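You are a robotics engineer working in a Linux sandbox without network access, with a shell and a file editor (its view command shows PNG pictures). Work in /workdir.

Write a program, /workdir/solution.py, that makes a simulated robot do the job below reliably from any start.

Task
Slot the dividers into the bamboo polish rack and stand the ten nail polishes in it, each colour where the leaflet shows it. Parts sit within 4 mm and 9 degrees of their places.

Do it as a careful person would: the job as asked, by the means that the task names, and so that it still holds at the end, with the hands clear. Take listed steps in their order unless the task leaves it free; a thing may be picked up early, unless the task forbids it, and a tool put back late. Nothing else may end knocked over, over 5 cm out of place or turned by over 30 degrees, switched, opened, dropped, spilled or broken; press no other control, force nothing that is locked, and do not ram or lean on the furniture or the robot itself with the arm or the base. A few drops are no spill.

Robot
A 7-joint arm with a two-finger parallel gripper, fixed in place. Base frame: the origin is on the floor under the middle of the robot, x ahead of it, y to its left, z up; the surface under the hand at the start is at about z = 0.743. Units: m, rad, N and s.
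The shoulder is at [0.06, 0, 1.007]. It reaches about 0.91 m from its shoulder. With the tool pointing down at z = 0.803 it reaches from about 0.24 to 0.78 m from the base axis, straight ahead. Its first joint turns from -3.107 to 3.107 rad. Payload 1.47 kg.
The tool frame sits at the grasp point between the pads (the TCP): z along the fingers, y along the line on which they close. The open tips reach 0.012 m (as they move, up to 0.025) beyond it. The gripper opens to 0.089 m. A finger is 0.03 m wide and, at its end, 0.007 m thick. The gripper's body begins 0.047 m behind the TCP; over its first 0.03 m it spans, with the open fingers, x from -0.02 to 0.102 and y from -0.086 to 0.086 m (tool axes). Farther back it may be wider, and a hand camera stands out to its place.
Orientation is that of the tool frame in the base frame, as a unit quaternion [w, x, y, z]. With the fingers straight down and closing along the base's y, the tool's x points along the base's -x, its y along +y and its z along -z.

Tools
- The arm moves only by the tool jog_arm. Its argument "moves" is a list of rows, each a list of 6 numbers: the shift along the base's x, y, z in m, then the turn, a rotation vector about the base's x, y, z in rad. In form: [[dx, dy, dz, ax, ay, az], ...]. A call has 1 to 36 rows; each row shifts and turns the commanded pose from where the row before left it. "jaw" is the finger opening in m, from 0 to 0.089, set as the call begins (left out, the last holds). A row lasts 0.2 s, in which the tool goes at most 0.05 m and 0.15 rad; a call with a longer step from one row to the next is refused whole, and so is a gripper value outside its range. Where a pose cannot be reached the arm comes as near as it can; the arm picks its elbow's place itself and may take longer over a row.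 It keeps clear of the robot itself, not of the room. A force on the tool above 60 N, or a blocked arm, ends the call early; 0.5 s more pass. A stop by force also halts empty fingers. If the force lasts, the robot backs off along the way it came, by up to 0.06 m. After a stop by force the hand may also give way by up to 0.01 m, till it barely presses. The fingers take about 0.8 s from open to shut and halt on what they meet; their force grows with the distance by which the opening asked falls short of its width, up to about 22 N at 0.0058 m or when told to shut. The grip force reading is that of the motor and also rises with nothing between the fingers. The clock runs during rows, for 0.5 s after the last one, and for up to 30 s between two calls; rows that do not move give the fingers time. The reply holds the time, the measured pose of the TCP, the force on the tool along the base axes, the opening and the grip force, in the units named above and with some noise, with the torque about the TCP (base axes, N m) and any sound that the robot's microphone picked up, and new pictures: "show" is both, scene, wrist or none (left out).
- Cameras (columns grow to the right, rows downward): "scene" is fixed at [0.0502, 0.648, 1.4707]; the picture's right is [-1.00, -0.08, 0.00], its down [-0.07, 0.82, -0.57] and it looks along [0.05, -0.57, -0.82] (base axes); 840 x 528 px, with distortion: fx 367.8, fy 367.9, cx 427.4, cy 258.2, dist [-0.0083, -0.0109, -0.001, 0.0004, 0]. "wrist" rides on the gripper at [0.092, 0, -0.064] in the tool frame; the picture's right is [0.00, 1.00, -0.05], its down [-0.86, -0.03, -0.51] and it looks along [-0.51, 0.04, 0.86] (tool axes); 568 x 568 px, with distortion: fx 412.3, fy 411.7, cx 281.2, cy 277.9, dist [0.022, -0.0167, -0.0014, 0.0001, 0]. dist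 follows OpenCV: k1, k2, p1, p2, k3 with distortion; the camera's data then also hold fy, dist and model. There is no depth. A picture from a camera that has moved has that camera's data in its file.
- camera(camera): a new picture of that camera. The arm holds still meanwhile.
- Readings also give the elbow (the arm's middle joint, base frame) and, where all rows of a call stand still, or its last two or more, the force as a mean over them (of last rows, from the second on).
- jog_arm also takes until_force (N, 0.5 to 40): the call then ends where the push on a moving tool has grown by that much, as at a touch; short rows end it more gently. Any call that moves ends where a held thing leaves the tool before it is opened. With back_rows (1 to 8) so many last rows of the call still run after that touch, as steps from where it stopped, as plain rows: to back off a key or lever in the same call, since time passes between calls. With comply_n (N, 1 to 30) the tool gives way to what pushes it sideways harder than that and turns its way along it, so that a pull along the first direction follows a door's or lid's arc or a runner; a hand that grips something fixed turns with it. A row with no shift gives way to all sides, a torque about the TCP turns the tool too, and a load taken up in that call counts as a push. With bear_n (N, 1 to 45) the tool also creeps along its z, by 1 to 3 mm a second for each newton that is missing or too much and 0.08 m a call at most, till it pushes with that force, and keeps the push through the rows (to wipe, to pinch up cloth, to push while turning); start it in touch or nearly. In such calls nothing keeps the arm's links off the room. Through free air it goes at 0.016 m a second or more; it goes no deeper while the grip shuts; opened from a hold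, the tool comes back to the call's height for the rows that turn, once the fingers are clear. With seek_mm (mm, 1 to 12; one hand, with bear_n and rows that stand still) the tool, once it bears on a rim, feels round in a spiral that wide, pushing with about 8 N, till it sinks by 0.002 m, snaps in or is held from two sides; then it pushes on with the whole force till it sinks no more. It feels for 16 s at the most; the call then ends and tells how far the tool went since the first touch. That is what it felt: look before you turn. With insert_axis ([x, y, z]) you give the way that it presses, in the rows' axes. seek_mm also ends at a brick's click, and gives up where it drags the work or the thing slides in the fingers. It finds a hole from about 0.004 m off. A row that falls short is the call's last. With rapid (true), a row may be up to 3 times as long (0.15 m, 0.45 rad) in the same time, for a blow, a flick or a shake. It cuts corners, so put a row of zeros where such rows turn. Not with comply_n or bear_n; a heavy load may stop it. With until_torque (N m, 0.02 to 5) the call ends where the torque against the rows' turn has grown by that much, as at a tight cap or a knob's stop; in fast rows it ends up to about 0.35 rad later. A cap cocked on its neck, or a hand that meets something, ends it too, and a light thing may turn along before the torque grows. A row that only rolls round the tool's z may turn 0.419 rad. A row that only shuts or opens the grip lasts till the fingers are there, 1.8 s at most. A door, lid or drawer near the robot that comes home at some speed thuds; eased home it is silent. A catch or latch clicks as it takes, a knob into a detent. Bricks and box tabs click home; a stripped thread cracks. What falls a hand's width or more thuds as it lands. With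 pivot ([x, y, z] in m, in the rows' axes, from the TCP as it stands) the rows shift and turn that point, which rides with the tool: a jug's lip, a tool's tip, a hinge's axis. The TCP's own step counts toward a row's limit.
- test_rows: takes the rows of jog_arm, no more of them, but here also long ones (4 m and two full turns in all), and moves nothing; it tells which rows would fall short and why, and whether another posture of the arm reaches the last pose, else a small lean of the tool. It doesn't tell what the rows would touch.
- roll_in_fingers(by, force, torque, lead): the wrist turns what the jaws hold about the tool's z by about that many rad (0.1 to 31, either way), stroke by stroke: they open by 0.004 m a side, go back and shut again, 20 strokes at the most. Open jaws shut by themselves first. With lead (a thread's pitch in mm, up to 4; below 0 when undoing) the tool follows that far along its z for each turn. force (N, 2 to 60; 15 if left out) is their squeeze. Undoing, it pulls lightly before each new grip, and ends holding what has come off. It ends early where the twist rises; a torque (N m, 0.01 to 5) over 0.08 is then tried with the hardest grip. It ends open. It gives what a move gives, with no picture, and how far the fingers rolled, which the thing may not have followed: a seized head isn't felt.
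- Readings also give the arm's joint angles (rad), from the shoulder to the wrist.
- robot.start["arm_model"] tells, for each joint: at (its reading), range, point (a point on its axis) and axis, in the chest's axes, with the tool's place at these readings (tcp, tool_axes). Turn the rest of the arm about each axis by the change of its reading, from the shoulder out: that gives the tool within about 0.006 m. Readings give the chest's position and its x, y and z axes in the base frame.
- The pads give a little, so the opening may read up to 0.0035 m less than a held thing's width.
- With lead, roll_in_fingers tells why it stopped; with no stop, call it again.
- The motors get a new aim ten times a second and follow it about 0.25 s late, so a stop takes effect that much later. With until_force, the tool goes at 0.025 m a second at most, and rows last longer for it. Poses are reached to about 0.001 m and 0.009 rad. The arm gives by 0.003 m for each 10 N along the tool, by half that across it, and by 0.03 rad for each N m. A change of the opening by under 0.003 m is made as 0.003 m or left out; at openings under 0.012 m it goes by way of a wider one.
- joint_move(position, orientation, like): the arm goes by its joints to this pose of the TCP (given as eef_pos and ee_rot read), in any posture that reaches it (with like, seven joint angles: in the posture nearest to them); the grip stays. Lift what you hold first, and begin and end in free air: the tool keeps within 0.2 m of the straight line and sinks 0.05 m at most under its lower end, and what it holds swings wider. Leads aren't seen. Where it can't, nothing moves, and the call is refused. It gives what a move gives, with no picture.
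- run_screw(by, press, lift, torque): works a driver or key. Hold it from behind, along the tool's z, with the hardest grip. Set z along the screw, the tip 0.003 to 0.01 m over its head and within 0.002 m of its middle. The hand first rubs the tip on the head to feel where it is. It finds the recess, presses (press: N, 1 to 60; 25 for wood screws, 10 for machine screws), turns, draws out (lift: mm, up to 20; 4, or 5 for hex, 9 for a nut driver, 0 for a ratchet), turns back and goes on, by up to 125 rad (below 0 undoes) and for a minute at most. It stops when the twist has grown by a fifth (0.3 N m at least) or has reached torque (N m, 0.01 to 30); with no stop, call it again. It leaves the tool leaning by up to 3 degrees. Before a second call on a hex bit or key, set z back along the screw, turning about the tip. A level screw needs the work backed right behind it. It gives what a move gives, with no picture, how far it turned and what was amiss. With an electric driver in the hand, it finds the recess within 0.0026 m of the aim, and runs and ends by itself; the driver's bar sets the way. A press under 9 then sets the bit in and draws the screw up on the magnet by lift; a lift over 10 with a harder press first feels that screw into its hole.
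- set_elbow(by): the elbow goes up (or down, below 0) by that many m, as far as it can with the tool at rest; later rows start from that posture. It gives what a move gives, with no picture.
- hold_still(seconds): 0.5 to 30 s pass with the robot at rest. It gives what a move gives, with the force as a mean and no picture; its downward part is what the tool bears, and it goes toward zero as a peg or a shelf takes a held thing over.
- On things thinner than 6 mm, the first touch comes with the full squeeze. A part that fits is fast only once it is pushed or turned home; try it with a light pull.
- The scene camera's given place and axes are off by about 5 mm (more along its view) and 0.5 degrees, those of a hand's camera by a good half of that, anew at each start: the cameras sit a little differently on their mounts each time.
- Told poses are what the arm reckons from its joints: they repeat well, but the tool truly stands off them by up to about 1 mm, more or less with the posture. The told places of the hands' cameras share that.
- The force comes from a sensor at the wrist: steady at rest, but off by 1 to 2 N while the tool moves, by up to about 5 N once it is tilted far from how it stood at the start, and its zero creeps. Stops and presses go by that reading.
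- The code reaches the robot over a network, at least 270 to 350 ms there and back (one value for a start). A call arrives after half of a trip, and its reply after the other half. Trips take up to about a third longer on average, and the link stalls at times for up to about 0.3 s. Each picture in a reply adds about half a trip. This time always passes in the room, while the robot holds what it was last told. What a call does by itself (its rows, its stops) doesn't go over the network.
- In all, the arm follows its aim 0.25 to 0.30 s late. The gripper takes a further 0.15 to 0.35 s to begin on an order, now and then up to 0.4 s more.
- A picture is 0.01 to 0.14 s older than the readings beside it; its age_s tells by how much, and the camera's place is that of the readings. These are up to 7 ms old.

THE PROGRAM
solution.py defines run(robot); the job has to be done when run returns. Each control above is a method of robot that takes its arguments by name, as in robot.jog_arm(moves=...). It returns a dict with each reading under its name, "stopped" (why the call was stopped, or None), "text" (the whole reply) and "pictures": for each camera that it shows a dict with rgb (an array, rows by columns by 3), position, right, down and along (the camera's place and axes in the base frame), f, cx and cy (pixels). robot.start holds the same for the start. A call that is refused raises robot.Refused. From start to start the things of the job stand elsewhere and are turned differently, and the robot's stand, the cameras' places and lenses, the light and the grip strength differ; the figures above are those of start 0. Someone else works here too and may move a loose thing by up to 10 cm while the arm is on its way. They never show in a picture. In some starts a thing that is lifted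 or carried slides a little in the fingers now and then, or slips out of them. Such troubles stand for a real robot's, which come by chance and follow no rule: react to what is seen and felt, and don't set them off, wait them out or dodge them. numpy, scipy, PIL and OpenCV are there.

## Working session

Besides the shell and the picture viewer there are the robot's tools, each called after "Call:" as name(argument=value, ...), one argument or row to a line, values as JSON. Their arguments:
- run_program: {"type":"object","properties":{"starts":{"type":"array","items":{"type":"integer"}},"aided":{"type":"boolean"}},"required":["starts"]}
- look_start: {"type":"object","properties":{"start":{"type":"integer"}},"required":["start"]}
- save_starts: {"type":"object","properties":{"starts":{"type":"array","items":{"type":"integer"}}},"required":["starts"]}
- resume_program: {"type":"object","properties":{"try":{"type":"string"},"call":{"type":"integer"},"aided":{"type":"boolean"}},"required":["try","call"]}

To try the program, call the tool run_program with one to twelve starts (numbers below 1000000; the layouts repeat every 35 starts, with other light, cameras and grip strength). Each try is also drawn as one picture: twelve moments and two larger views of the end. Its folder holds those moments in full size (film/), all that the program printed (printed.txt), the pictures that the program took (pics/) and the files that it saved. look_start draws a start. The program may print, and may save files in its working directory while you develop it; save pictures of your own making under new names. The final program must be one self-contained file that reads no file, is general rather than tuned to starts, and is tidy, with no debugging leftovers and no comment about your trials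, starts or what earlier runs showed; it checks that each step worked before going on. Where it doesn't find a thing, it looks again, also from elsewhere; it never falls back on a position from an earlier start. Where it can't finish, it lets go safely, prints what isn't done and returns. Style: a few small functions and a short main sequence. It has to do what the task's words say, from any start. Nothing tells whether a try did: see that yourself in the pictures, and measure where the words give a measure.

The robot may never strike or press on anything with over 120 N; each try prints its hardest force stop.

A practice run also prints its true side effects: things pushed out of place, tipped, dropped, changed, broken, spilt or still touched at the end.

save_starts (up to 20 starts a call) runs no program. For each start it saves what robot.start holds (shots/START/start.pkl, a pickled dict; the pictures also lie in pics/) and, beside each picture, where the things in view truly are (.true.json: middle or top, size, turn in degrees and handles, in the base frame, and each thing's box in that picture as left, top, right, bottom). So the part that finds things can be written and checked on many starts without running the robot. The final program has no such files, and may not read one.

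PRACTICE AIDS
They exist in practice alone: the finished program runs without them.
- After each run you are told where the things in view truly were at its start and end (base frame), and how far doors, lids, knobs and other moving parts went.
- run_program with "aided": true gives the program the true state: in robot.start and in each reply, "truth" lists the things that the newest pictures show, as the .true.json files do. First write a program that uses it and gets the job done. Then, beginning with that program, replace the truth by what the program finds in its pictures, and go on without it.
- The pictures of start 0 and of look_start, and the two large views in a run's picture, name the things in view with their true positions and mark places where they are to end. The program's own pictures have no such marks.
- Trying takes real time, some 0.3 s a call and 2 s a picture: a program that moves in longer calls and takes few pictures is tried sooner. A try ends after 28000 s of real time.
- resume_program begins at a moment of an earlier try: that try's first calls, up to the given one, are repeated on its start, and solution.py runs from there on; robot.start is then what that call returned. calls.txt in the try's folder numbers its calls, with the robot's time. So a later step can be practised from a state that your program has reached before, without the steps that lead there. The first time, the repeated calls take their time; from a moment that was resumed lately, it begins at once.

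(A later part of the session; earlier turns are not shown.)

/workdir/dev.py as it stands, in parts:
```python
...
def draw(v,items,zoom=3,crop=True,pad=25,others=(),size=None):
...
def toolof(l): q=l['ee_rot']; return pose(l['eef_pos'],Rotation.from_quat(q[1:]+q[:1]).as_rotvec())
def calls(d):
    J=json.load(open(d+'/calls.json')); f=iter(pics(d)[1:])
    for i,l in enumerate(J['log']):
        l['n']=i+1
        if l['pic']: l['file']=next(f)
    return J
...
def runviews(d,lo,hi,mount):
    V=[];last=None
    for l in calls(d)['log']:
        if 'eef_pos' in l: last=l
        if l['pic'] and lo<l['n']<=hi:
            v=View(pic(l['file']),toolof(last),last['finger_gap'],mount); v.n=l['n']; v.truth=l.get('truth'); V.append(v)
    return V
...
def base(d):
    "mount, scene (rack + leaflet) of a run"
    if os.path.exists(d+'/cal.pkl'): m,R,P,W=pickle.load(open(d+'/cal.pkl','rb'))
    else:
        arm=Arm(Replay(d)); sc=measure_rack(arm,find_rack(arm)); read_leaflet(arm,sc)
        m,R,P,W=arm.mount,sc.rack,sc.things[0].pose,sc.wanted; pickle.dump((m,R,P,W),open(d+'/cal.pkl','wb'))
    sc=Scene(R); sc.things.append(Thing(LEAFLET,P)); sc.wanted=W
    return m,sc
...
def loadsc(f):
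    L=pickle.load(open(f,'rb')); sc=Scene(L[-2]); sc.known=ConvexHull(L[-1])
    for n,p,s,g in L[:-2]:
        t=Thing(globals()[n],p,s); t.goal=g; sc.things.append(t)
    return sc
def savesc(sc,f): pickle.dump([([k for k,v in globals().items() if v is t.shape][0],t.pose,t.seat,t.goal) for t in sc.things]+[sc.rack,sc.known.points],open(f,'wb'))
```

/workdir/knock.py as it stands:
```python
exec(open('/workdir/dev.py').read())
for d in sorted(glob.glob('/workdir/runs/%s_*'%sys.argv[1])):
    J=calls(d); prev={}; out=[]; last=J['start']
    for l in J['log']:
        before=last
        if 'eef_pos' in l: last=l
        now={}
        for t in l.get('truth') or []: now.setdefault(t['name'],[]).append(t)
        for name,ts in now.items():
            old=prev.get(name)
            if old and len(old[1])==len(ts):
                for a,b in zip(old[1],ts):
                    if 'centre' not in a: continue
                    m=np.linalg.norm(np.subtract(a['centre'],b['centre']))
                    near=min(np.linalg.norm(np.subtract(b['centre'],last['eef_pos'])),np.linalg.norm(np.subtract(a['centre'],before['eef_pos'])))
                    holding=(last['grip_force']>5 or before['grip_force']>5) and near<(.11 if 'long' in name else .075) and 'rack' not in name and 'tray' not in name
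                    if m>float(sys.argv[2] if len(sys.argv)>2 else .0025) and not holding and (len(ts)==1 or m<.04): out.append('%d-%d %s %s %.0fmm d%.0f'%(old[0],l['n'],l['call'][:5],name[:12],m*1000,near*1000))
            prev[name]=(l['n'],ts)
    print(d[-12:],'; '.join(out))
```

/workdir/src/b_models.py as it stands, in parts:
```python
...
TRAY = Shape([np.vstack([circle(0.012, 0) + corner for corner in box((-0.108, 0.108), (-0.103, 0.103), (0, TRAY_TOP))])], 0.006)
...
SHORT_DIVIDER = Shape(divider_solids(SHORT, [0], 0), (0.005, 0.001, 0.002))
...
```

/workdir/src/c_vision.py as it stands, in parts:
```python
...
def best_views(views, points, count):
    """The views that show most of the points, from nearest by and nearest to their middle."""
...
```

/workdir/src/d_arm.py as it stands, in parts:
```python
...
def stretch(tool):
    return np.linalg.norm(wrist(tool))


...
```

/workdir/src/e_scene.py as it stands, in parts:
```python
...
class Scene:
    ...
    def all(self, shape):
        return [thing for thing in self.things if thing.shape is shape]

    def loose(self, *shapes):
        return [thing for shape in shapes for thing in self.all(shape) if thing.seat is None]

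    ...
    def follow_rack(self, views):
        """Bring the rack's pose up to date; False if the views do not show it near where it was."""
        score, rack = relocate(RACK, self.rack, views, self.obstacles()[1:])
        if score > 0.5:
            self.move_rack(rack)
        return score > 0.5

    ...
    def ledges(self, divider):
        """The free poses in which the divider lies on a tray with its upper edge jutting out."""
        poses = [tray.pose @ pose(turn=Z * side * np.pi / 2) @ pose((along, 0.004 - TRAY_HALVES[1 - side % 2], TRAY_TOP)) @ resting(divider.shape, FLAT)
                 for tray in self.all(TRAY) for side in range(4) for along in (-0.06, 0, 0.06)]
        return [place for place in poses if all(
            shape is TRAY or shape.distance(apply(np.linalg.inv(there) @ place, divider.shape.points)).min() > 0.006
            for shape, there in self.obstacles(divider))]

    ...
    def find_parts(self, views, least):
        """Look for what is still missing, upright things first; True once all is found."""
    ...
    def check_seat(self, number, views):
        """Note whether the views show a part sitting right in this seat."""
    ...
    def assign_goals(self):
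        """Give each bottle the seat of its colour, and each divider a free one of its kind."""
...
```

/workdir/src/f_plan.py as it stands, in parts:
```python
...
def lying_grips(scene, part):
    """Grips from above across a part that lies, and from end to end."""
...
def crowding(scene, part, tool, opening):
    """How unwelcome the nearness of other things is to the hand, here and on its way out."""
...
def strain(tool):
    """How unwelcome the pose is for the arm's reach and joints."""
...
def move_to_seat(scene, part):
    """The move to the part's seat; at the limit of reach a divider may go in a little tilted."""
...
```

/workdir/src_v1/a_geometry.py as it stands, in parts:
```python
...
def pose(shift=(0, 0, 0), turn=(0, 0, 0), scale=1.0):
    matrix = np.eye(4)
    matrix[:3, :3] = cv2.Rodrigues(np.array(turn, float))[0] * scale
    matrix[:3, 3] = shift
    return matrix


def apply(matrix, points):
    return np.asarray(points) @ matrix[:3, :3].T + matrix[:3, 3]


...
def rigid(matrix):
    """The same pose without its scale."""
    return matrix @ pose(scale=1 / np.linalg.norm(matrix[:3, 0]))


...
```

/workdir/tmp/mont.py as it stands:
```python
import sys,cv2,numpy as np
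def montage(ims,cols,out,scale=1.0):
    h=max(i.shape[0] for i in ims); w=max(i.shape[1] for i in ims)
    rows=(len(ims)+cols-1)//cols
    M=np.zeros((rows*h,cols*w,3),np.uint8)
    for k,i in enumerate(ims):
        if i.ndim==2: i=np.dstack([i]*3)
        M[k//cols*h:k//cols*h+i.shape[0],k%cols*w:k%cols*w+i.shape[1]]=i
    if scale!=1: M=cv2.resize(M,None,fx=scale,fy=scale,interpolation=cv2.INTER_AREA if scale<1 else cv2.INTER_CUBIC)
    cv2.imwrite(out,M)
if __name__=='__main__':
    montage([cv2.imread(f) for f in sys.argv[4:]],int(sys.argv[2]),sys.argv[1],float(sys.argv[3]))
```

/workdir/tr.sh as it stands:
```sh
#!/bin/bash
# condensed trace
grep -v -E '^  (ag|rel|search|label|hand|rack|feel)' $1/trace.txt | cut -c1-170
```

Call:
run_program(
  starts=[214,244,186,189,190,192,193,194,197,198],
  aided=true,
)

```text
start 214: the program ran to its end; ended at 1344 s after 756 calls; force stops 0; side effects: none; picture: runs/015_start214/film.png
truly, at the start (base frame, m): bamboo polish rack middle [0.558, 0.237, 0.761], turned -170.0 degrees; long divider middle [0.788, 0.112, 0.765], turned 135.0 degrees; short divider middle [0.427, 0.476, 0.765], turned 123.0 degrees; short divider middle [0.468, 0.502, 0.765], turned 123.0 degrees; short divider middle [0.485, 0.386, 0.765], turned 123.0 degrees; short divider middle [0.525, 0.412, 0.765], turned 123.0 degrees; black nail polish middle [0.68, -0.004, 0.796], turned -173.0 degrees; pink nail polish middle [0.677, -0.119, 0.782], turned -50.0 degrees; purple nail polish middle [0.362, 0.461, 0.796], turned 118.0 degrees; red nail polish middle [0.356, 0.346, 0.796], turned -123.0 degrees; green nail polish middle [0.907, 0.173, 0.759], turned 61.0 degrees; teal nail polish middle [0.398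, 0.297, 0.796], turned 167.0 degrees; yellow nail polish middle [0.455, 0.338, 0.796], turned -153.0 degrees; blue nail polish middle [0.648, -0.049, 0.782], turned -108.0 degrees; orange nail polish middle [0.818, 0.034, 0.796], turned -111.0 degrees; white nail polish middle [0.315, 0.404, 0.796], turned -79.0 degrees
truly, at the end (base frame, m): bamboo polish rack middle [0.559, 0.235, 0.761], turned -171.0 degrees; long divider middle [0.56, 0.235, 0.771], turned 9.0 degrees; short divider middle [0.577, 0.237, 0.771], turned 99.0 degrees; short divider middle [0.542, 0.232, 0.771], turned -81.0 degrees; short divider middle [0.507, 0.226, 0.771], turned -81.0 degrees; short divider middle [0.612, 0.243, 0.771], turned 99.0 degrees; black nail polish middle [0.633, 0.229, 0.791], turned -171.0 degrees; pink nail polish middle [0.598, 0.222, 0.791], turned -80.0 degrees; purple nail polish middle [0.563, 0.217, 0.791], turned 99.0 degrees; red nail polish middle [0.527, 0.211, 0.791], turned -171.0 degrees; green nail polish middle [0.493, 0.205, 0.791], turned -82.0 degrees; teal nail polish middle [0.627, 0.263, 0.791], turned -172.0 degrees; yellow nail polish middle [0.592, 0.258, 0.791], turned 99.0 degrees; blue nail polish middle [0.557, 0.252, 0.791], turned 8.0 degrees; orange nail polish middle [0.523, 0.247, 0.791], turned -81.0 degrees; white nail polish middle [0.487, 0.241, 0.791], turned -81.0 degrees
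The dividers and the polishes sit in the rack as the leaflet shows.

start 244: the program ran to its end; ended at 1423 s after 722 calls; force stops 0; side effects: none; picture: runs/015_start244/film.png
truly, at the start (base frame, m): bamboo polish rack middle [0.455, 0.273, 0.757], turned 41.0 degrees; long divider middle [0.697, 0.162, 0.762], turned 138.0 degrees; short divider middle [0.312, 0.571, 0.762], turned 128.0 degrees; short divider middle [0.349, 0.6, 0.762], turned 128.0 degrees; short divider middle [0.375, 0.49, 0.762], turned 128.0 degrees; short divider middle [0.412, 0.519, 0.762], turned 128.0 degrees; pink nail polish middle [0.771, -0.035, 0.756], turned 179.0 degrees; black nail polish middle [0.218, 0.507, 0.792], turned 104.0 degrees; teal nail polish middle [0.319, 0.268, 0.756], turned -90.0 degrees; red nail polish middle [0.628, 0.134, 0.792], turned -89.0 degrees; orange nail polish middle [0.616, 0.03, 0.792], turned 101.0 degrees; yellow nail polish middle [0.345, 0.434, 0.792], turned 162.0 degrees; purple nail polish middle [0.252, 0.566, 0.792], turned -133.0 degrees; blue nail polish middle [0.697, 0.092, 0.792], turned 168.0 degrees; green nail polish middle [0.522, 0.129, 0.792], turned -65.0 degrees; white nail polish middle [0.173, 0.385, 0.759], turned 130.0 degrees
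truly, at the end (base frame, m): bamboo polish rack middle [0.457, 0.274, 0.757], turned 41.0 degrees; long divider middle [0.457, 0.274, 0.768], turned 41.0 degrees; short divider middle [0.47, 0.286, 0.768], turned -49.0 degrees; short divider middle [0.444, 0.263, 0.768], turned 132.0 degrees; short divider middle [0.247, 0.384, 0.743], turned -53.0 degrees; short divider middle [0.419, 0.24, 0.768], turned -49.0 degrees; pink nail polish middle [0.771, -0.035, 0.756], turned 179.0 degrees; black nail polish middle [0.216, 0.514, 0.792], turned 104.0 degrees; teal nail polish middle [0.319, 0.268, 0.756], turned -90.0 degrees; red nail polish middle [0.628, 0.134, 0.792], turned -89.0 degrees; orange nail polish middle [0.616, 0.03, 0.792], turned 101.0 degrees; yellow nail polish middle [0.342, 0.44, 0.792], turned 162.0 degrees; purple nail polish middle [0.25, 0.573, 0.792], turned -133.0 degrees; blue nail polish middle [0.697, 0.092, 0.792], turned 167.0 degrees; green nail polish middle [0.522, 0.129, 0.792], turned -65.0 degrees; white nail polish middle [0.173, 0.385, 0.759], turned 130.0 degrees
Not done (the arm finds no way to a pose): short divider 4, polish 1 of the back row, polish 2 of the back row, polish 3 of the back row, polish 4 of the back row, polish 5 of the back row, polish 1 of the front row, polish 2 of the front row, polish 3 of the front row, polish 4 of the front row, polish 5 of the front row

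start 186: the program ran to its end; ended at 1397 s after 768 calls; force stops 0; side effects: none; picture: runs/015_start186/film.png
truly, at the start (base frame, m): bamboo polish rack middle [0.581, 0.372, 0.759], turned 50.0 degrees; long divider middle [0.811, 0.238, 0.765], turned -40.0 degrees; short divider middle [0.378, 0.574, 0.765], turned -40.0 degrees; short divider middle [0.412, 0.615, 0.765], turned -40.0 degrees; short divider middle [0.468, 0.499, 0.765], turned -40.0 degrees; short divider middle [0.502, 0.54, 0.765], turned -40.0 degrees; purple nail polish middle [0.352, 0.403, 0.799], turned -60.0 degrees; yellow nail polish middle [0.351, 0.509, 0.799], turned -54.0 degrees; black nail polish middle [0.65, 0.094, 0.783], turned 22.0 degrees; orange nail polish middle [0.759, 0.154, 0.799], turned -29.0 degrees; teal nail polish middle [0.444, 0.445, 0.799], turned 22.0 degrees; green nail polish middle [0.607, 0.177, 0.799], turned 162.0 degrees; blue nail polish middle [0.701, 0.023, 0.783], turned -152.0 degrees; red nail polish middle [0.27, 0.478, 0.799], turned -28.0 degrees; pink nail polish middle [0.815, -0.005, 0.783], turned 67.0 degrees; white nail polish middle [0.543, 0.486, 0.799], turned 57.0 degrees
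truly, at the end (base frame, m): bamboo polish rack middle [0.581, 0.372, 0.759], turned 50.0 degrees; long divider middle [0.581, 0.372, 0.771], turned 50.0 degrees; short divider middle [0.569, 0.357, 0.771], turned 140.0 degrees; short divider middle [0.619, 0.417, 0.771], turned 140.0 degrees; short divider middle [0.543, 0.327, 0.771], turned 140.0 degrees; short divider middle [0.594, 0.387, 0.771], turned 140.0 degrees; purple nail polish middle [0.516, 0.325, 0.793], turned -41.0 degrees; yellow nail polish middle [0.541, 0.355, 0.793], turned -39.0 degrees; black nail polish middle [0.567, 0.386, 0.793], turned 140.0 degrees; orange nail polish middle [0.592, 0.414, 0.793], turned -40.0 degrees; teal nail polish middle [0.616, 0.444, 0.793], turned 49.0 degrees; green nail polish middle [0.546, 0.3, 0.793], turned -131.0 degrees; blue nail polish middle [0.571, 0.33, 0.793], turned -130.0 degrees; red nail polish middle [0.596, 0.359, 0.793], turned -41.0 degrees; pink nail polish middle [0.621, 0.39, 0.793], turned 49.0 degrees; white nail polish middle [0.647, 0.42, 0.793], turned 50.0 degrees
The dividers and the polishes sit in the rack as the leaflet shows.

start 189: the program ran to its end; ended at 1422 s after 775 calls; force stops 0; side effects: none; picture: runs/015_start189/film.png
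truly, at the start (base frame, m): bamboo polish rack middle [0.407, 0.351, 0.747], turned 35.0 degrees; long divider middle [0.673, 0.227, 0.752], turned 126.0 degrees; short divider middle [0.241, 0.615, 0.752], turned 125.0 degrees; short divider middle [0.28, 0.643, 0.752], turned 125.0 degrees; short divider middle [0.302, 0.528, 0.752], turned 125.0 degrees; short divider middle [0.341, 0.555, 0.752], turned 125.0 degrees; teal nail polish middle [0.13, 0.566, 0.782], turned -169.0 degrees; red nail polish middle [0.167, 0.481, 0.782], turned -46.0 degrees; black nail polish middle [0.543, 0.128, 0.782], turned 92.0 degrees; pink nail polish middle [0.557, 0.033, 0.768], turned 127.0 degrees; yellow nail polish middle [0.669, 0.143, 0.782], turned 11.0 degrees; blue nail polish middle [0.536, 0.17, 0.782], turned 119.0 degrees; green nail polish middle [0.684, 0.279, 0.782], turned -153.0 degrees; purple nail polish middle [0.242, 0.478, 0.782], turned 138.0 degrees; orange nail polish middle [0.172, 0.58, 0.782], turned -73.0 degrees; white nail polish middle [0.193, 0.431, 0.782], turned 37.0 degrees
truly, at the end (base frame, m): bamboo polish rack middle [0.408, 0.352, 0.747], turned 35.0 degrees; long divider middle [0.408, 0.353, 0.757], turned -145.0 degrees; short divider middle [0.423, 0.363, 0.757], turned 125.0 degrees; short divider middle [0.394, 0.342, 0.757], turned -55.0 degrees; short divider middle [0.452, 0.383, 0.757], turned 125.0 degrees; short divider middle [0.365, 0.322, 0.757], turned 125.0 degrees; teal nail polish middle [0.34, 0.326, 0.778], turned 124.0 degrees; red nail polish middle [0.37, 0.347, 0.778], turned -55.0 degrees; black nail polish middle [0.398, 0.366, 0.778], turned 125.0 degrees; pink nail polish middle [0.428, 0.387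, 0.778], turned 125.0 degrees; yellow nail polish middle [0.457, 0.408, 0.778], turned 35.0 degrees; blue nail polish middle [0.36, 0.298, 0.778], turned -146.0 degrees; green nail polish middle [0.389, 0.319, 0.778], turned 31.0 degrees; purple nail polish middle [0.419, 0.337, 0.778], turned -144.0 degrees; orange nail polish middle [0.448, 0.358, 0.778], turned -55.0 degrees; white nail polish middle [0.476, 0.378, 0.778], turned -55.0 degrees
The dividers and the polishes sit in the rack as the leaflet shows.

start 190: the program ran to its end; ended at 1393 s after 787 calls; force stops 0; side effects: none; picture: runs/015_start190/film.png
truly, at the start (base frame, m): bamboo polish rack middle [0.477, 0.35, 0.755], turned -36.0 degrees; long divider middle [0.693, 0.229, 0.76], turned 141.0 degrees; short divider middle [0.284, 0.587, 0.76], turned 136.0 degrees; short divider middle [0.32, 0.623, 0.76], turned 136.0 degrees; short divider middle [0.365, 0.508, 0.76], turned 136.0 degrees; short divider middle [0.4, 0.545, 0.76], turned 136.0 degrees; purple nail polish middle [0.317, 0.453, 0.792], turned 111.0 degrees; black nail polish middle [0.27, 0.508, 0.792], turned -106.0 degrees; pink nail polish middle [0.628, -0.022, 0.777], turned 74.0 degrees; blue nail polish middle [0.692, 0.178, 0.792], turned -59.0 degrees; teal nail polish middle [0.718, 0.135, 0.792], turned 13.0 degrees; red nail polish middle [0.16, 0.518, 0.792], turned 149.0 degrees; green nail polish middle [0.521, 0.18, 0.792], turned -115.0 degrees; orange nail polish middle [0.588, 0.032, 0.777], turned 153.0 degrees; yellow nail polish middle [0.246, 0.443, 0.792], turned 152.0 degrees; white nail polish middle [0.289, 0.361, 0.792], turned 156.0 degrees
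truly, at the end (base frame, m): bamboo polish rack middle [0.478, 0.35, 0.754], turned -36.0 degrees; long divider middle [0.478, 0.35, 0.766], turned 144.0 degrees; short divider middle [0.524, 0.318, 0.766], turned -126.0 degrees; short divider middle [0.433, 0.383, 0.766], turned 54.0 degrees; short divider middle [0.494, 0.339, 0.766], turned 54.0 degrees; short divider middle [0.463, 0.361, 0.766], turned 54.0 degrees; purple nail polish middle [0.429, 0.41, 0.787], turned 54.0 degrees; black nail polish middle [0.459, 0.388, 0.787], turned 144.0 degrees; pink nail polish middle [0.489, 0.365, 0.787], turned 54.0 degrees; blue nail polish middle [0.52, 0.344, 0.787], turned -126.0 degrees; teal nail polish middle [0.549, 0.322, 0.787], turned 55.0 degrees; red nail polish middle [0.407, 0.379, 0.787], turned 143.0 degrees; green nail polish middle [0.437, 0.357, 0.787], turned 143.0 degrees; orange nail polish middle [0.467, 0.335, 0.787], turned -126.0 degrees; yellow nail polish middle [0.498, 0.312, 0.787], turned 144.0 degrees; white nail polish middle [0.528, 0.291, 0.787], turned 144.0 degrees
The dividers and the polishes sit in the rack as the leaflet shows.

start 192: the program ran to its end; ended at 1373 s after 762 calls; force stops 0; side effects: none; picture: runs/015_start192/film.png
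truly, at the start (base frame, m): bamboo polish rack middle [0.483, 0.288, 0.75], turned 8.0 degrees; long divider middle [0.68, 0.168, 0.755], turned 134.0 degrees; short divider middle [0.282, 0.539, 0.755], turned 126.0 degrees; short divider middle [0.321, 0.567, 0.755], turned 126.0 degrees; short divider middle [0.343, 0.454, 0.755], turned 126.0 degrees; short divider middle [0.382, 0.482, 0.755], turned 126.0 degrees; yellow nail polish middle [0.177, 0.467, 0.786], turned -122.0 degrees; blue nail polish middle [0.692, -0.016, 0.771], turned 38.0 degrees; teal nail polish middle [0.266, 0.345, 0.786], turned 173.0 degrees; orange nail polish middle [0.216, 0.4, 0.786], turned 168.0 degrees; green nail polish middle [0.712, 0.192, 0.786], turned -148.0 degrees; red nail polish middle [0.535, 0.085, 0.786], turned -87.0 degrees; pink nail polish middle [0.577, -0.021, 0.771], turned -114.0 degrees; black nail polish middle [0.519, 0.011, 0.771], turned -1.0 degrees; purple nail polish middle [0.265, 0.423, 0.786], turned 28.0 degrees; white nail polish middle [0.252, 0.496, 0.786], turned -79.0 degrees
truly, at the end (base frame, m): bamboo polish rack middle [0.484, 0.287, 0.75], turned 8.0 degrees; long divider middle [0.484, 0.288, 0.761], turned -172.0 degrees; short divider middle [0.432, 0.28, 0.761], turned -82.0 degrees; short divider middle [0.536, 0.295, 0.761], turned -82.0 degrees; short divider middle [0.356, 0.457, 0.75], turned 126.0 degrees; short divider middle [0.467, 0.285, 0.761], turned 98.0 degrees; yellow nail polish middle [0.177, 0.467, 0.786], turned -122.0 degrees; blue nail polish middle [0.692, -0.016, 0.771], turned 38.0 degrees; teal nail polish middle [0.266, 0.344, 0.786], turned 173.0 degrees; orange nail polish middle [0.216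, 0.4, 0.786], turned 167.0 degrees; green nail polish middle [0.712, 0.192, 0.786], turned -148.0 degrees; red nail polish middle [0.535, 0.085, 0.786], turned -87.0 degrees; pink nail polish middle [0.577, -0.021, 0.771], turned -114.0 degrees; black nail polish middle [0.519, 0.011, 0.771], turned -1.0 degrees; purple nail polish middle [0.636, 0.125, 0.786], turned -30.0 degrees; white nail polish middle [0.609, 0.055, 0.786], turned -150.0 degrees
Not done (there is no safe grip for short divider 3): short divider 3, polish 1 of the back row, polish 2 of the back row, polish 3 of the back row, polish 4 of the back row, polish 5 of the back row, polish 1 of the front row, polish 2 of the front row, polish 3 of the front row, polish 4 of the front row, polish 5 of the front row

start 193: the program ran to its end; ended at 1403 s after 701 calls; force stops 0; side effects: none; picture: runs/015_start193/film.png
truly, at the start (base frame, m): bamboo polish rack middle [0.574, 0.216, 0.747], turned -61.0 degrees; long divider middle [0.805, 0.099, 0.752], turned 140.0 degrees; short divider middle [0.449, 0.503, 0.752], turned 123.0 degrees; short divider middle [0.49, 0.529, 0.752], turned 123.0 degrees; short divider middle [0.507, 0.414, 0.752], turned 123.0 degrees; short divider middle [0.547, 0.441, 0.752], turned 123.0 degrees; pink nail polish middle [0.717, -0.114, 0.768], turned -70.0 degrees; black nail polish middle [0.649, 0.021, 0.782], turned 25.0 degrees; orange nail polish middle [0.453, 0.416, 0.782], turned 76.0 degrees; purple nail polish middle [0.834, 0.009, 0.782], turned 172.0 degrees; teal nail polish middle [0.407, 0.296, 0.782], turned -59.0 degrees; red nail polish middle [0.383, 0.378, 0.782], turned -87.0 degrees; blue nail polish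 middle [0.676, -0.081, 0.768], turned 49.0 degrees; yellow nail polish middle [0.371, 0.339, 0.782], turned 35.0 degrees; green nail polish middle [0.816, 0.253, 0.746], turned -140.0 degrees; white nail polish middle [0.328, 0.441, 0.782], turned 98.0 degrees
truly, at the end (base frame, m): bamboo polish rack middle [0.573, 0.217, 0.747], turned -60.0 degrees; long divider middle [0.573, 0.217, 0.758], turned 121.0 degrees; short divider middle [0.582, 0.202, 0.758], turned -150.0 degrees; short divider middle [0.547, 0.263, 0.758], turned -150.0 degrees; short divider middle [0.565, 0.233, 0.758], turned 30.0 degrees; short divider middle [0.692, 0.189, 0.732], turned 58.0 degrees; pink nail polish middle [0.717, -0.114, 0.768], turned -70.0 degrees; black nail polish middle [0.65, 0.021, 0.782], turned 25.0 degrees; orange nail polish middle [0.451, 0.415, 0.782], turned 76.0 degrees; purple nail polish middle [0.834, 0.009, 0.782], turned 172.0 degrees; teal nail polish middle [0.405, 0.294, 0.782], turned -59.0 degrees; red nail polish middle [0.381, 0.377, 0.782], turned -86.0 degrees; blue nail polish middle [0.676, -0.081, 0.768], turned 49.0 degrees; yellow nail polish middle [0.37, 0.338, 0.782], turned 35.0 degrees; green nail polish middle [0.529, 0.413, 0.782], turned -30.0 degrees; white nail polish middle [0.326, 0.44, 0.782], turned 98.0 degrees
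Not done (there is no safe grip for short divider 4): short divider 4, polish 1 of the back row, polish 2 of the back row, polish 3 of the back row, polish 4 of the back row, polish 5 of the back row, polish 1 of the front row, polish 2 of the front row, polish 3 of the front row, polish 4 of the front row, polish 5 of the front row

start 194: the program ran to its end; ended at 1470 s after 829 calls; force stops 0; side effects: none; picture: runs/015_start194/film.png
truly, at the start (base frame, m): bamboo polish rack middle [0.584, 0.38, 0.749], turned -7.0 degrees; long divider middle [0.773, 0.206, 0.754], turned 147.0 degrees; short divider middle [0.418, 0.61, 0.754], turned 120.0 degrees; short divider middle [0.459, 0.634, 0.754], turned 120.0 degrees; short divider middle [0.471, 0.518, 0.754], turned -60.0 degrees; short divider middle [0.513, 0.542, 0.754], turned 120.0 degrees; black nail polish middle [0.727, 0.161, 0.785], turned 45.0 degrees; pink nail polish middle [0.743, -0.033, 0.77], turned -107.0 degrees; purple nail polish middle [0.435, 0.446, 0.785], turned 37.0 degrees; red nail polish middle [0.781, 0.08, 0.785], turned -59.0 degrees; green nail polish middle [0.307, 0.521, 0.785], turned 120.0 degrees; teal nail polish middle [0.39, 0.368, 0.77], turned -32.0 degrees; yellow nail polish middle [0.597, 0.118, 0.785], turned 72.0 degrees; blue nail polish middle [0.621, 0.043, 0.77], turned -168.0 degrees; orange nail polish middle [0.286, 0.563, 0.785], turned 155.0 degrees; white nail polish middle [0.353, 0.462, 0.785], turned 120.0 degrees
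truly, at the end (base frame, m): bamboo polish rack middle [0.585, 0.382, 0.749], turned -7.0 degrees; long divider middle [0.585, 0.382, 0.759], turned 173.0 degrees; short divider middle [0.567, 0.384, 0.759], turned -97.0 degrees; short divider middle [0.637, 0.375, 0.759], turned 83.0 degrees; short divider middle [0.603, 0.38, 0.759], turned -98.0 degrees; short divider middle [0.532, 0.389, 0.759], turned 83.0 degrees; black nail polish middle [0.518, 0.41, 0.78], turned 82.0 degrees; pink nail polish middle [0.553, 0.404, 0.78], turned -98.0 degrees; purple nail polish middle [0.587, 0.399, 0.78], turned 173.0 degrees; red nail polish middle [0.622, 0.396, 0.78], turned -98.0 degrees; green nail polish middle [0.657, 0.39, 0.78], turned 82.0 degrees; teal nail polish middle [0.513, 0.374, 0.78], turned -98.0 degrees; yellow nail polish middle [0.548, 0.369, 0.78], turned 83.0 degrees; blue nail polish middle [0.583, 0.365, 0.78], turned -99.0 degrees; orange nail polish middle [0.618, 0.36, 0.78], turned 79.0 degrees; white nail polish middle [0.653, 0.356, 0.78], turned -97.0 degrees
The dividers and the polishes sit in the rack as the leaflet shows.

start 197: the program ran to its end; ended at 1357 s after 779 calls; force stops 0; side effects: none; picture: runs/015_start197/film.png
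truly, at the start (base frame, m): bamboo polish rack middle [0.484, 0.311, 0.749], turned -153.0 degrees; long divider middle [0.732, 0.219, 0.754], turned 120.0 degrees; short divider middle [0.311, 0.58, 0.754], turned 129.0 degrees; short divider middle [0.351, 0.613, 0.754], turned 129.0 degrees; short divider middle [0.382, 0.494, 0.754], turned 129.0 degrees; short divider middle [0.422, 0.526, 0.754], turned 129.0 degrees; yellow nail polish middle [0.661, 0.16, 0.787], turned -38.0 degrees; blue nail polish middle [0.667, 0.248, 0.787], turned -129.0 degrees; teal nail polish middle [0.792, 0.185, 0.787], turned 178.0 degrees; orange nail polish middle [0.256, 0.571, 0.787], turned -50.0 degrees; green nail polish middle [0.263, 0.442, 0.787], turned -34.0 degrees; red nail polish middle [0.187, 0.492, 0.787], turned 142.0 degrees; pink nail polish middle [0.687, -0.026, 0.772], turned 37.0 degrees; black nail polish middle [0.57, 0.036, 0.772], turned 178.0 degrees; purple nail polish middle [0.491, 0.503, 0.772], turned 138.0 degrees; white nail polish middle [0.325, 0.389, 0.787], turned 95.0 degrees
truly, at the end (base frame, m): bamboo polish rack middle [0.485, 0.311, 0.749], turned -153.0 degrees; long divider middle [0.486, 0.31, 0.76], turned -153.0 degrees; short divider middle [0.436, 0.285, 0.76], turned -63.0 degrees; short divider middle [0.536, 0.336, 0.76], turned 117.0 degrees; short divider middle [0.469, 0.302, 0.76], turned 117.0 degrees; short divider middle [0.502, 0.318, 0.76], turned 117.0 degrees; yellow nail polish middle [0.561, 0.327, 0.782], turned -64.0 degrees; blue nail polish middle [0.527, 0.311, 0.782], turned -153.0 degrees; teal nail polish middle [0.494, 0.294, 0.782], turned -153.0 degrees; orange nail polish middle [0.462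, 0.276, 0.782], turned -63.0 degrees; green nail polish middle [0.428, 0.26, 0.782], turned -63.0 degrees; red nail polish middle [0.544, 0.361, 0.782], turned 118.0 degrees; pink nail polish middle [0.512, 0.344, 0.782], turned 117.0 degrees; black nail polish middle [0.477, 0.327, 0.782], turned -155.0 degrees; purple nail polish middle [0.445, 0.31, 0.782], turned -153.0 degrees; white nail polish middle [0.411, 0.292, 0.782], turned -63.0 degrees
The dividers and the polishes sit in the rack as the leaflet shows.

start 198: the program ran to its end; ended at 1833 s after 1060 calls; force stops 0; side effects: none; picture: runs/015_start198/film.png
truly, at the start (base frame, m): bamboo polish rack middle [0.466, 0.325, 0.766], turned -70.0 degrees; long divider middle [0.696, 0.214, 0.771], turned 145.0 degrees; short divider middle [0.31, 0.582, 0.771], turned 126.0 degrees; short divider middle [0.351, 0.611, 0.771], turned 126.0 degrees; short divider middle [0.374, 0.493, 0.771], turned 126.0 degrees; short divider middle [0.415, 0.522, 0.771], turned 126.0 degrees; purple nail polish middle [0.635, 0.056, 0.803], turned -163.0 degrees; teal nail polish middle [0.238, 0.477, 0.803], turned -91.0 degrees; red nail polish middle [0.621, 0.148, 0.803], turned 53.0 degrees; pink nail polish middle [0.617, -0.023, 0.788], turned 174.0 degrees; yellow nail polish middle [0.533, 0.127, 0.803], turned 121.0 degrees; orange nail polish middle [0.271, 0.384, 0.803], turned -74.0 degrees; black nail polish middle [0.576, 0.1, 0.803], turned -52.0 degrees; blue nail polish middle [0.286, 0.538, 0.803], turned 80.0 degrees; green nail polish middle [0.205, 0.522, 0.803], turned -139.0 degrees; white nail polish middle [0.332, 0.472, 0.803], turned -126.0 degrees
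truly, at the end (base frame, m): bamboo polish rack middle [0.466, 0.325, 0.766], turned -70.0 degrees; long divider middle [0.466, 0.325, 0.777], turned 110.0 degrees; short divider middle [0.472, 0.308, 0.777], turned -160.0 degrees; short divider middle [0.46, 0.342, 0.777], turned -160.0 degrees; short divider middle [0.485, 0.274, 0.777], turned 20.0 degrees; short divider middle [0.447, 0.376, 0.777], turned 21.0 degrees; purple nail polish middle [0.458, 0.4, 0.798], turned -70.0 degrees; teal nail polish middle [0.47, 0.366, 0.798], turned -70.0 degrees; red nail polish middle [0.483, 0.331, 0.798], turned 111.0 degrees; pink nail polish middle [0.495, 0.297, 0.798], turned -160.0 degrees; yellow nail polish middle [0.51, 0.262, 0.798], turned -160.0 degrees; orange nail polish middle [0.424, 0.387, 0.798], turned -70.0 degrees; black nail polish middle [0.437, 0.353, 0.798], turned -66.0 degrees; blue nail polish middle [0.45, 0.319, 0.798], turned 17.0 degrees; green nail polish middle [0.462, 0.283, 0.798], turned -70.0 degrees; white nail polish middle [0.474, 0.25, 0.798], turned -160.0 degrees
The dividers and the polishes sit in the rack as the leaflet shows.
```

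```bash
cd /workdir; python3 knock.py 015 | cut -c1-400; for s in 244 192 193 198; do echo == $s; ./tr.sh runs/015_start$s | grep -v -E 'STOCK|INSERT.*w 1[345]' | sed -n '/DROP/,$p' | cut -c1-130 | head -32; done
```

```text
015_start186 
015_start189 669-670 jog_a green nail p 87mm d125; 670-671 camer green nail p 9mm d125
015_start190 
015_start192 
015_start193 
015_start194 638-639 jog_a orange nail  6mm d177
015_start197 
015_start198 236-237 jog_a purple nail  3mm d158; 236-237 jog_a red nail pol 3mm d92; 236-237 jog_a yellow nail  3mm d178
015_start214 178-179 jog_a short divide 16mm d110; 273-274 jog_a red nail pol 4mm d150; 273-274 jog_a teal nail po 4mm d144; 273-274 jog_a yellow nail  4mm d76; 273-274 jog_a white nail p 3mm d181
015_start244 687-688 jog_a black nail p 5mm d130; 687-688 jog_a purple nail  5mm d167
== 244
91 DROP
94 TROUBLE a part slipped out of the fingers
143  stock: LE_ TR TR SH1 SH2 SH3 SH4 BO10 BO11 BO9 BO8 BO12 BO13 BO6 BO5_ BO7_ BO14_ LO0_
143 ASIDE goal 0 [0.69 0.16] cost 4.38 w 33 lean 0>0 up 0 0
163 INSERT goal 0 [0.63 0.22] cost 4.21 w 3 lean 54>0 up 0 1
185 INSERT goal 1 [0.41 0.52] cost 1.04 w 3 lean 15>15 up 1 1
206 INSERT goal 2 [0.35 0.6 ] cost 1.36 w 3 lean 15>15 up 1 1
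227 INSERT goal 3 [0.31 0.57] cost 1.49 w 3 lean 10>10 up 1 1
248 INSERT goal 4 [0.38 0.49] cost 1.27 w 3 lean 15>15 up 1 1
258 DROP
261 TROUBLE a part slipped out of the fingers
310  stock: LE_ LO0@0 SH1@1 SH2@2 SH3@3 TR TR BO11 BO9 BO10 BO8 BO12 BO13 BO6 BO5_ BO7_ BO14_ SH4_
310 ASIDE goal 4 [0.36 0.49] cost 11.92 w 70 lean 0>0 up 0 0
330 INSERT goal 4 [0.28 0.4 ] cost 9.61 w 3 lean 54>0 up 0 1
   REFUSED 343 joint_move it found no way there; nothing moved [0.65 0.18 0.   1.64 0.   1.33 1.5 ]
   ! 344 jog_arm None {'out of reach, approached as far as the arm can': 'row 4 (row 4: joint 1, 7 at its end (1 is at the shoulde
   REFUSED 345 joint_move it found no way there; nothing moved [0.65 0.22 0.   1.83 0.   1.09 1.5 ]
345 TROUBLE the arm finds no way to a pose
   REFUSED 346 joint_move it found no way there; nothing moved [ 1.33  0.02  0.    3.05  0.67 -1.52 -1.61]
   ! 347 jog_arm None {'out of reach, approached as far as the arm can': 'row 1 (row 1: joint 1, 7 at its end (1 is at the shoulde
   REFUSED 348 joint_move it found no way there; nothing moved [ 1.09 -0.18  0.    2.3   0.    1.02  0.89]
348 TROUBLE the arm finds no way to a pose
   ! 351 jog_arm None {'out of reach, approached as far as the arm can': 'row 3 (row 3: joint 1 at its end (1 is at the shoulder);
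402  stock: LE_ LO0@0 SH1@1 SH2@2 SH3@3 TR TR BO10 BO11 BO9 BO8 BO13 BO12 BO6 BO5_ BO7_ BO14_ SH4_
402 ASIDE goal 4 [0.25 0.39] cost 8.4 w 33 lean 0>0 up 0 0
422 INSERT goal 4 [0.28 0.41] cost 9.61 w 3 lean 54>0 up 0 1
   REFUSED 435 joint_move it found no way there; nothing moved [0.65 0.18 0.   1.63 0.   1.33 1.5 ]
   ! 436 jog_arm None {'out of reach, approached as far as the arm can': 'row 4 (row 4: joint 1, 7 at its end (1 is at the shoulde
   REFUSED 437 joint_move it found no way there; nothing moved [0.65 0.22 0.   1.83 0.   1.09 1.5 ]
437 TROUBLE the arm finds no way to a pose
   REFUSED 438 joint_move it found no way there; nothing moved [ 1.33  0.02  0.    3.05  0.67 -1.52 -1.61]
   ! 439 jog_arm None {'out of reach, approached as far as the arm can': 'row 1 (row 1: joint 1, 7 at its end (1 is at the shoulde
== 192
194 DROP
197 TROUBLE a part slipped out of the fingers
282  stock: LE_ LO0@0 SH1@1 SH2@2 TR TR BO14 BO11 BO10 BO6 BO8 BO7 BO13 BO9 BO5 SH3_ SH4 BO12
282 INSERT goal 4 [0.32 0.57] cost 1.31 w 3 lean 15>15 up 1 1
303 ASIDE goal 14 [0.25 0.49] cost 0.0 w 14 lean 0>0 up 1 1
322 ASIDE goal 13 [0.26 0.42] cost 0.0 w 14 lean 0>0 up 1 1
341 TROUBLE there is no safe grip for short divider 3
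426  stock: LE_ LO0@0 SH1@1 SH2@2 SH4@4 TR TR BO14 BO11 BO6 BO8 BO13 BO5 BO10 BO9 BO7 SH3_ BO12
426 TROUBLE there is no safe grip for short divider 3
510  stock: LE_ LO0@0 SH1@1 SH2@2 SH4@4 TR TR BO14 BO11 BO6 BO8 BO5 BO10 BO9 BO7 BO13 SH3_ BO12
510 TROUBLE there is no safe grip for short divider 3
594  stock: LE_ LO0@0 SH1@1 SH2@2 SH4@4 TR TR BO14 BO11 BO8 BO6 BO10 BO9 BO13 BO5 BO7 SH3_ BO12
594 TROUBLE there is no safe grip for short divider 3
678  stock: LE_ LO0@0 SH1@1 SH2@2 SH4@4 TR TR BO14 BO11 BO8 BO6 BO10 BO5 BO13 BO9 BO7 SH3_ BO12
678 TROUBLE there is no safe grip for short divider 3
762  stock: LE_ LO0@0 SH1@1 SH2@2 SH4@4 TR TR BO14 BO11 BO10 BO8 BO13 BO5 BO6 BO9 BO7 SH3_ BO12
762 TROUBLE there is no safe grip for short divider 3
cpu 657.4
== 193
97 DROP
100 TROUBLE a part slipped out of the fingers
149  stock: LE_ TR TR SH1 SH2 SH3 SH4 BO14 BO7 BO12 BO9 BO11 BO10 BO5 BO8 BO6 BO13_ LO0_
149 ASIDE goal 0 [0.8  0.09] cost 4.93 w 34 lean 20>20 up 0 0
169 INSERT goal 0 [0.69 0.11] cost 3.27 w 3 lean 54>0 up 0 1
199 INSERT goal 1 [0.49 0.53] cost 0.98 w 3 lean 10>10 up 1 1
220 INSERT goal 2 [0.55 0.44] cost 0.77 w 3 lean 10>10 up 1 1
230 DROP
233 TROUBLE a part slipped out of the fingers
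282  stock: LE_ LO0@0 SH1@1 TR TR SH2 SH3 BO14 BO7 BO12 BO9 BO5 BO11 BO10 BO8 BO6 BO13_ SH4_
282 INSERT goal 2 [0.51 0.41] cost 0.73 w 3 lean 10>10 up 1 1
292 TROUBLE a part slipped out of the fingers
   ! 293 jog_arm stopped in row 1: the held thing left the tool; the commanded pose is now the measured one {}
293 TROUBLE the arm was stopped: stopped in row 1: the held thing left the tool; the commanded pose is now the measured one
342  stock: LE_ LO0@0 SH1@1 TR TR SH2 SH3 BO7 BO14 BO9 BO12 BO10 BO11 BO5 BO8 BO6 BO13_ SH4_
342 INSERT goal 2 [0.5  0.41] cost 0.73 w 3 lean 10>10 up 1 1
363 INSERT goal 3 [0.45 0.5 ] cost 0.96 w 3 lean 10>10 up 1 1
384 ASIDE goal 4 [0.54 0.43] cost 3.03 w 34 lean 0>0 up 0 0
   ! 398 jog_arm stopped in row 5: the held thing left the tool; the commanded pose is now the measured one {}
398 TROUBLE a part slipped out of the fingers
447  stock: LE_ LO0@0 SH1@1 SH2@2 SH3@3 TR TR BO7 BO14 BO10 BO9 BO11 BO5 BO12 BO8 BO6 BO13_ SH4_
447 ASIDE goal 13 [0.79 0.22] cost 3.75 w 29 lean 20>20 up 0 0
466 ASIDE goal 13 [0.75 0.04] cost 1.93 w 14 lean 30>60 up 0 1
   REFUSED 479 joint_move it found no way there; nothing moved [ 0.49  0.94  0.    1.06 -1.1   1.34 -1.21]
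488 TROUBLE there is no safe grip for short divider 4
537  stock: LE_ LO0@0 SH1@1 SH2@2 SH3@3 TR TR BO7 BO5 BO14 BO10 BO12 BO9 BO11 BO8 BO6 BO13 SH4_
537 ASIDE goal 13 [0.78 0.12] cost 0.37 w 14 lean 10>10 up 1 1
556 TROUBLE there is no safe grip for short divider 4
605  stock: LE_ LO0@0 SH1@1 SH2@2 SH3@3 TR TR BO12 BO7 BO9 BO14 BO10 BO11 BO5 BO8 BO13 BO6 SH4_
605 TROUBLE there is no safe grip for short divider 4
653  stock: LE_ LO0@0 SH1@1 SH2@2 SH3@3 TR TR BO7 BO12 BO9 BO14 BO10 BO11 BO13 BO5 BO8 BO6 SH4_
653 TROUBLE there is no safe grip for short divider 4
== 198
139 DROP
142 TROUBLE a part slipped out of the fingers
227  stock: LE_ TR TR SH1 SH2 SH3 SH4 BO14 BO10 BO8 BO12 BO7 BO6 BO9 BO13 BO5 LO0_ BO11
227 ASIDE goal 0 [0.71 0.22] cost 3.43 w 36 lean 0>0 up 0 0
247 INSERT goal 0 [0.61 0.27] cost 2.38 w 3 lean 54>0 up 0 1
269 INSERT goal 1 [0.41 0.52] cost 0.71 w 3 lean 10>10 up 1 1
290 INSERT goal 2 [0.35 0.61] cost 1.09 w 3 lean 10>10 up 1 1
311 INSERT goal 3 [0.37 0.49] cost 1.79 w 3 lean 5>5 up 1 1
321 DROP
324 TROUBLE a part slipped out of the fingers
409  stock: LE_ LO0@0 SH1@1 SH2@2 TR TR SH3 BO14 BO10 BO12 BO7 BO6 BO8 BO9 BO5 BO13 SH4 BO11
409 INSERT goal 3 [0.31 0.58] cost 1.13 w 3 lean 10>10 up 1 1
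   ! 420 jog_arm stopped in row 4: the held thing left the tool; the commanded pose is now the measured one {}
420 TROUBLE a part slipped out of the fingers
505  stock: LE_ LO0@0 SH1@1 SH2@2 TR TR BO14 BO10 BO12 BO7 BO6 BO8 BO9 BO5 BO13 SH3 SH4 BO11
505 INSERT goal 3 [0.31 0.58] cost 1.1 w 3 lean 10>10 up 1 1
526 INSERT goal 4 [0.38 0.49] cost 2.4 w 3 lean 24>15 up 1 1
683 DROP
686 TROUBLE a part slipped out of the fingers
807  stock: LE_ LO0@0 SH1@1 SH2@2 SH3@3 SH4@4 BO5@5 BO6@6 BO7@7 BO8@8 BO9@9 BO14@14 TR TR BO12 BO13 BO10_ BO11
817 DROP
820 TROUBLE a part slipped out of the fingers
941  stock: LE_ LO0@0 SH1@1 SH2@2 SH3@3 SH4@4 BO5@5 BO6@6 BO7@7 BO8@8 BO9@9 BO14@14 TR TR BO12 BO13 BO10_ BO11
1004 ASIDE goal 10 [0.26 0.41] cost 1.97 w 30 lean 45>45 up 0 1
1059  stock: LE_ LO0@0 SH1@1 SH2@2 SH3@3 SH4@4 BO5@5 BO6@6 BO7@7 BO8@8 BO9@9 BO10@10 BO11@11 BO12@12 BO13@13 BO14@14
cpu 697.31
```

```bash
cd /workdir && cat >> dev.py <<'E'
def stock(d,lo,hi,least=.64):
    f='/workdir/tmp/sc_%s_%d.pkl'%(os.path.basename(d),lo)
    if not os.path.exists(f):
        m,sc=base(d); V=runviews(d,lo,hi,m); sc.follow_rack(V[:4])
        for n in range(15): sc.check_seat(n,V[:4])
        sc.find_parts(V,least); sc.assign_goals(); savesc(sc,f)
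    return loadsc(f)
E
cat > tmp/t23.py <<'E'
exec(open('/workdir/dev.py').read())
J=calls('runs/015_start244')['log']
for l in J[329:346]: print(l['n'],l['call'],np.array(l.get('joint angles',[])),np.array(l.get('args',{}).get('like',[])), 'span %.2f'%stretch(toolof(l)) if 'eef_pos' in l else '',l.get('elbow'))
for d,lo,hi in (('runs/015_start192',341,426),('runs/015_start193',556,605)):
    sc=stock(d,lo,hi); p=sc.loose(SHORT_DIVIDER)[0]; print(d,p.pose,sc.table,[t.pose[:2,3] for t in sc.all(TRAY)])
    G=list(lying_grips(sc,p)); print(len(G),sorted((round(g.cost,1),round(strain(rigid(p.pose)@g.tool),1),round(crowding(sc,p,rigid(p.pose)@g.tool,g.opening),1),round(g.width*1000)) for g in G)[:8])
    Ls=sc.ledges(p); now=p.pose; out=[]
    for p.pose in Ls: out.append(round(float(move_to_seat(sc,p).cost),1))
    p.pose=now; print(out)
    m,_=base(d); V=best_views(runviews(d,lo,hi,m),apply(now,p.shape.corners),3)
    ims=globals().get('ims',[])+[draw(v,[(p.shape,now)],pad=70,size=420) for v in V]
montage(ims,3,'/workdir/tmp/m.jpg',1)
E
python3 tmp/t23.py; grep 'search BOTTL' runs/015_start192/trace.txt | head -8; grep 'search BOTTL' runs/015_start198/trace.txt | sed -n '1p;2p;8,12p'; grep 'search BOTTL' runs/015_start198/trace.txt | tail -9
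```

```text
330 jog_arm [1.049 0.012 0.047 2.258 0.002 0.869 0.429] [] span 0.39 [0.0861, 0.0502, 1.2988]
331 jog_arm [1.049 0.014 0.047 2.258 0.002 0.869 0.431] [] span 0.39 [0.0861, 0.0502, 1.2988]
332 jog_arm [ 1.047 -0.005  0.051  2.239  0.003  0.906  0.431] [] span 0.40 [0.0829, 0.045, 1.3]
333 joint_move [ 1.492 -0.079  0.524  2.951  1.553 -0.871 -1.89 ] [ 1.652 -0.595  0.     3.21   1.439 -0.75  -2.235] span 0.12 [0.036, 0.024, 1.3029]
334 jog_arm [ 1.503  0.363  0.417  2.986  1.176 -1.14  -1.435] [] span 0.13 [0.049, 0.15, 1.264]
335 camera [] []  None
336 jog_arm [ 1.391  0.576  0.222  2.847  0.857 -1.204 -1.417] [] span 0.18 [0.0851, 0.2009, 1.2251]
337 camera [] []  None
338 jog_arm [ 1.389  0.599  0.209  2.831  0.845 -1.216 -1.419] [] span 0.19 [0.0869, 0.206, 1.22]
339 jog_arm [ 1.344  0.677  0.147  2.747  0.738 -1.203 -1.426] [] span 0.22 [0.1032, 0.2199, 1.203]
340 jog_arm [ 1.353  0.677  0.148  2.745  0.754 -1.206 -1.426] [] span 0.22 [0.1011, 0.22, 1.203]
341 jog_arm [ 1.351  0.588  0.161  2.773  0.78  -1.145 -1.464] [] span 0.21 [0.097, 0.2027, 1.2218]
342 jog_arm [ 1.41  -0.255  0.215  2.545  1.831 -0.703 -2.73 ] [] span 0.21 [0.0449, -0.022, 1.3031]
343 joint_move [] []  None
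344 jog_arm [ 3.065 -0.843 -1.162  2.215  1.813 -1.433 -3.063] [] span 0.29 [0.2682, 0.0321, 1.2179]
345 joint_move [] []  None
346 joint_move [] []  None
runs/015_start192 [[-0.56  -0.     0.77   0.342]
 [ 0.77  -0.     0.56   0.446]
 [ 0.     0.952  0.     0.749]
 [ 0.     0.     0.     1.   ]] 0.7334719256834836 [array([0.275, 0.468]), array([0.634, 0.124])]
44 [(np.float64(1.0), np.float64(0.2), np.float64(0.0), 34), (np.float64(1.0), np.float64(0.6), np.float64(0.0), 34), (np.float64(1.3), np.float64(0.1), np.float64(0.0), 34), (np.float64(1.3), np.float64(0.3), np.float64(0.0), 34), (np.float64(1.3), np.float64(0.4), np.float64(0.0), 34), (np.float64(1.3), np.float64(0.7), np.float64(0.0), 34), (np.float64(1.6), np.float64(0.1), np.float64(0.0), 34), (np.float64(1.6), np.float64(0.2), np.float64(0.0), 34)]
[20.0, 20.0, 20.0, 20.0, 20.0, 20.0, 2.8, 20.0, 20.0, 20.0, 20.0, 20.0, 20.0]
runs/015_start193 [[-0.591 -0.752  0.     0.737]
 [ 0.752 -0.591  0.    -0.362]
 [ 0.     0.     0.957  0.734]
 [ 0.     0.     0.     1.   ]] 0.7302399653795673 [array([0.764, 0.05 ]), array([0.436, 0.431])]
44 [(np.float64(0.0), inf, np.float64(7.4), 3), (np.float64(0.0), inf, np.float64(9.2), 3), (np.float64(0.1), inf, np.float64(6.9), 3), (np.float64(0.1), inf, np.float64(8.0), 3), (np.float64(0.1), inf, np.float64(8.8), 3), (np.float64(0.1), inf, np.float64(9.7), 3), (np.float64(0.2), np.float64(0.2), np.float64(8.3), 3), (np.float64(0.2), np.float64(1.1), np.float64(6.3), 3)]
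[20.0, 20.0, 20.0, 2.4, 20.0, 10.1, 8.0, 20.0, 20.0, 20.0, 20.0, 20.0, 20.0, 9.1, 20.0, 2.6]
  search BOTTL 87 85 82 81 81 79 79 78 78 71 50 42
  search BOTTL 41 40 38 38 35 35 34 32
  search BOTTL 39 38 37 34 32 32 32 31 27 26 22 0
  search BOTTL 74 35 32 31 31 30 28 22 20
  search BOTTL 85 84 82 81 79 79 78 78 77 70 48 34
  search BOTTL 38 36 35 32 32 29 27 25 24
  search BOTTL 37 35 32 31 29 29 28 26 17
  search BOTTL 72 35 33 31 27 27 22 20
  search BOTTL 86 84 82 82 81 80 77 77 76 65 42 42
  search BOTTL 36 34 34 31 30 27 26 26 25 23 23 0
  search BOTTL 71 25 24 23 21 21 19
  search BOTTL 87 84 84 82 82 81 76 76 72 63 42 31
  search BOTTL 34 32 30 28 28 25 23
  search BOTTL 39 37 36 36 31 26 24 22
  search BOTTL 70 30 30 30 27 24 24 22
  search BOTTL 33 32 32 27 24 19 16
  search BOTTL 66 39 31 27 24 24 24 23 18
  search BOTTL 81 75 66 42 36 32 28 26 26 24 23 21
  search BOTTL 79 51 32 29 28 27 23 16 0
  search BOTTL 34 34 32 31 28 20 17
  search BOTTL 66 32 27 24 22 21
  search BOTTL 34 33 30 29 28 27 27 23 21 16
  search BOTTL 33 32 31 23 23 19 17
  search BOTTL 66 29 28 27 24 23 23
```

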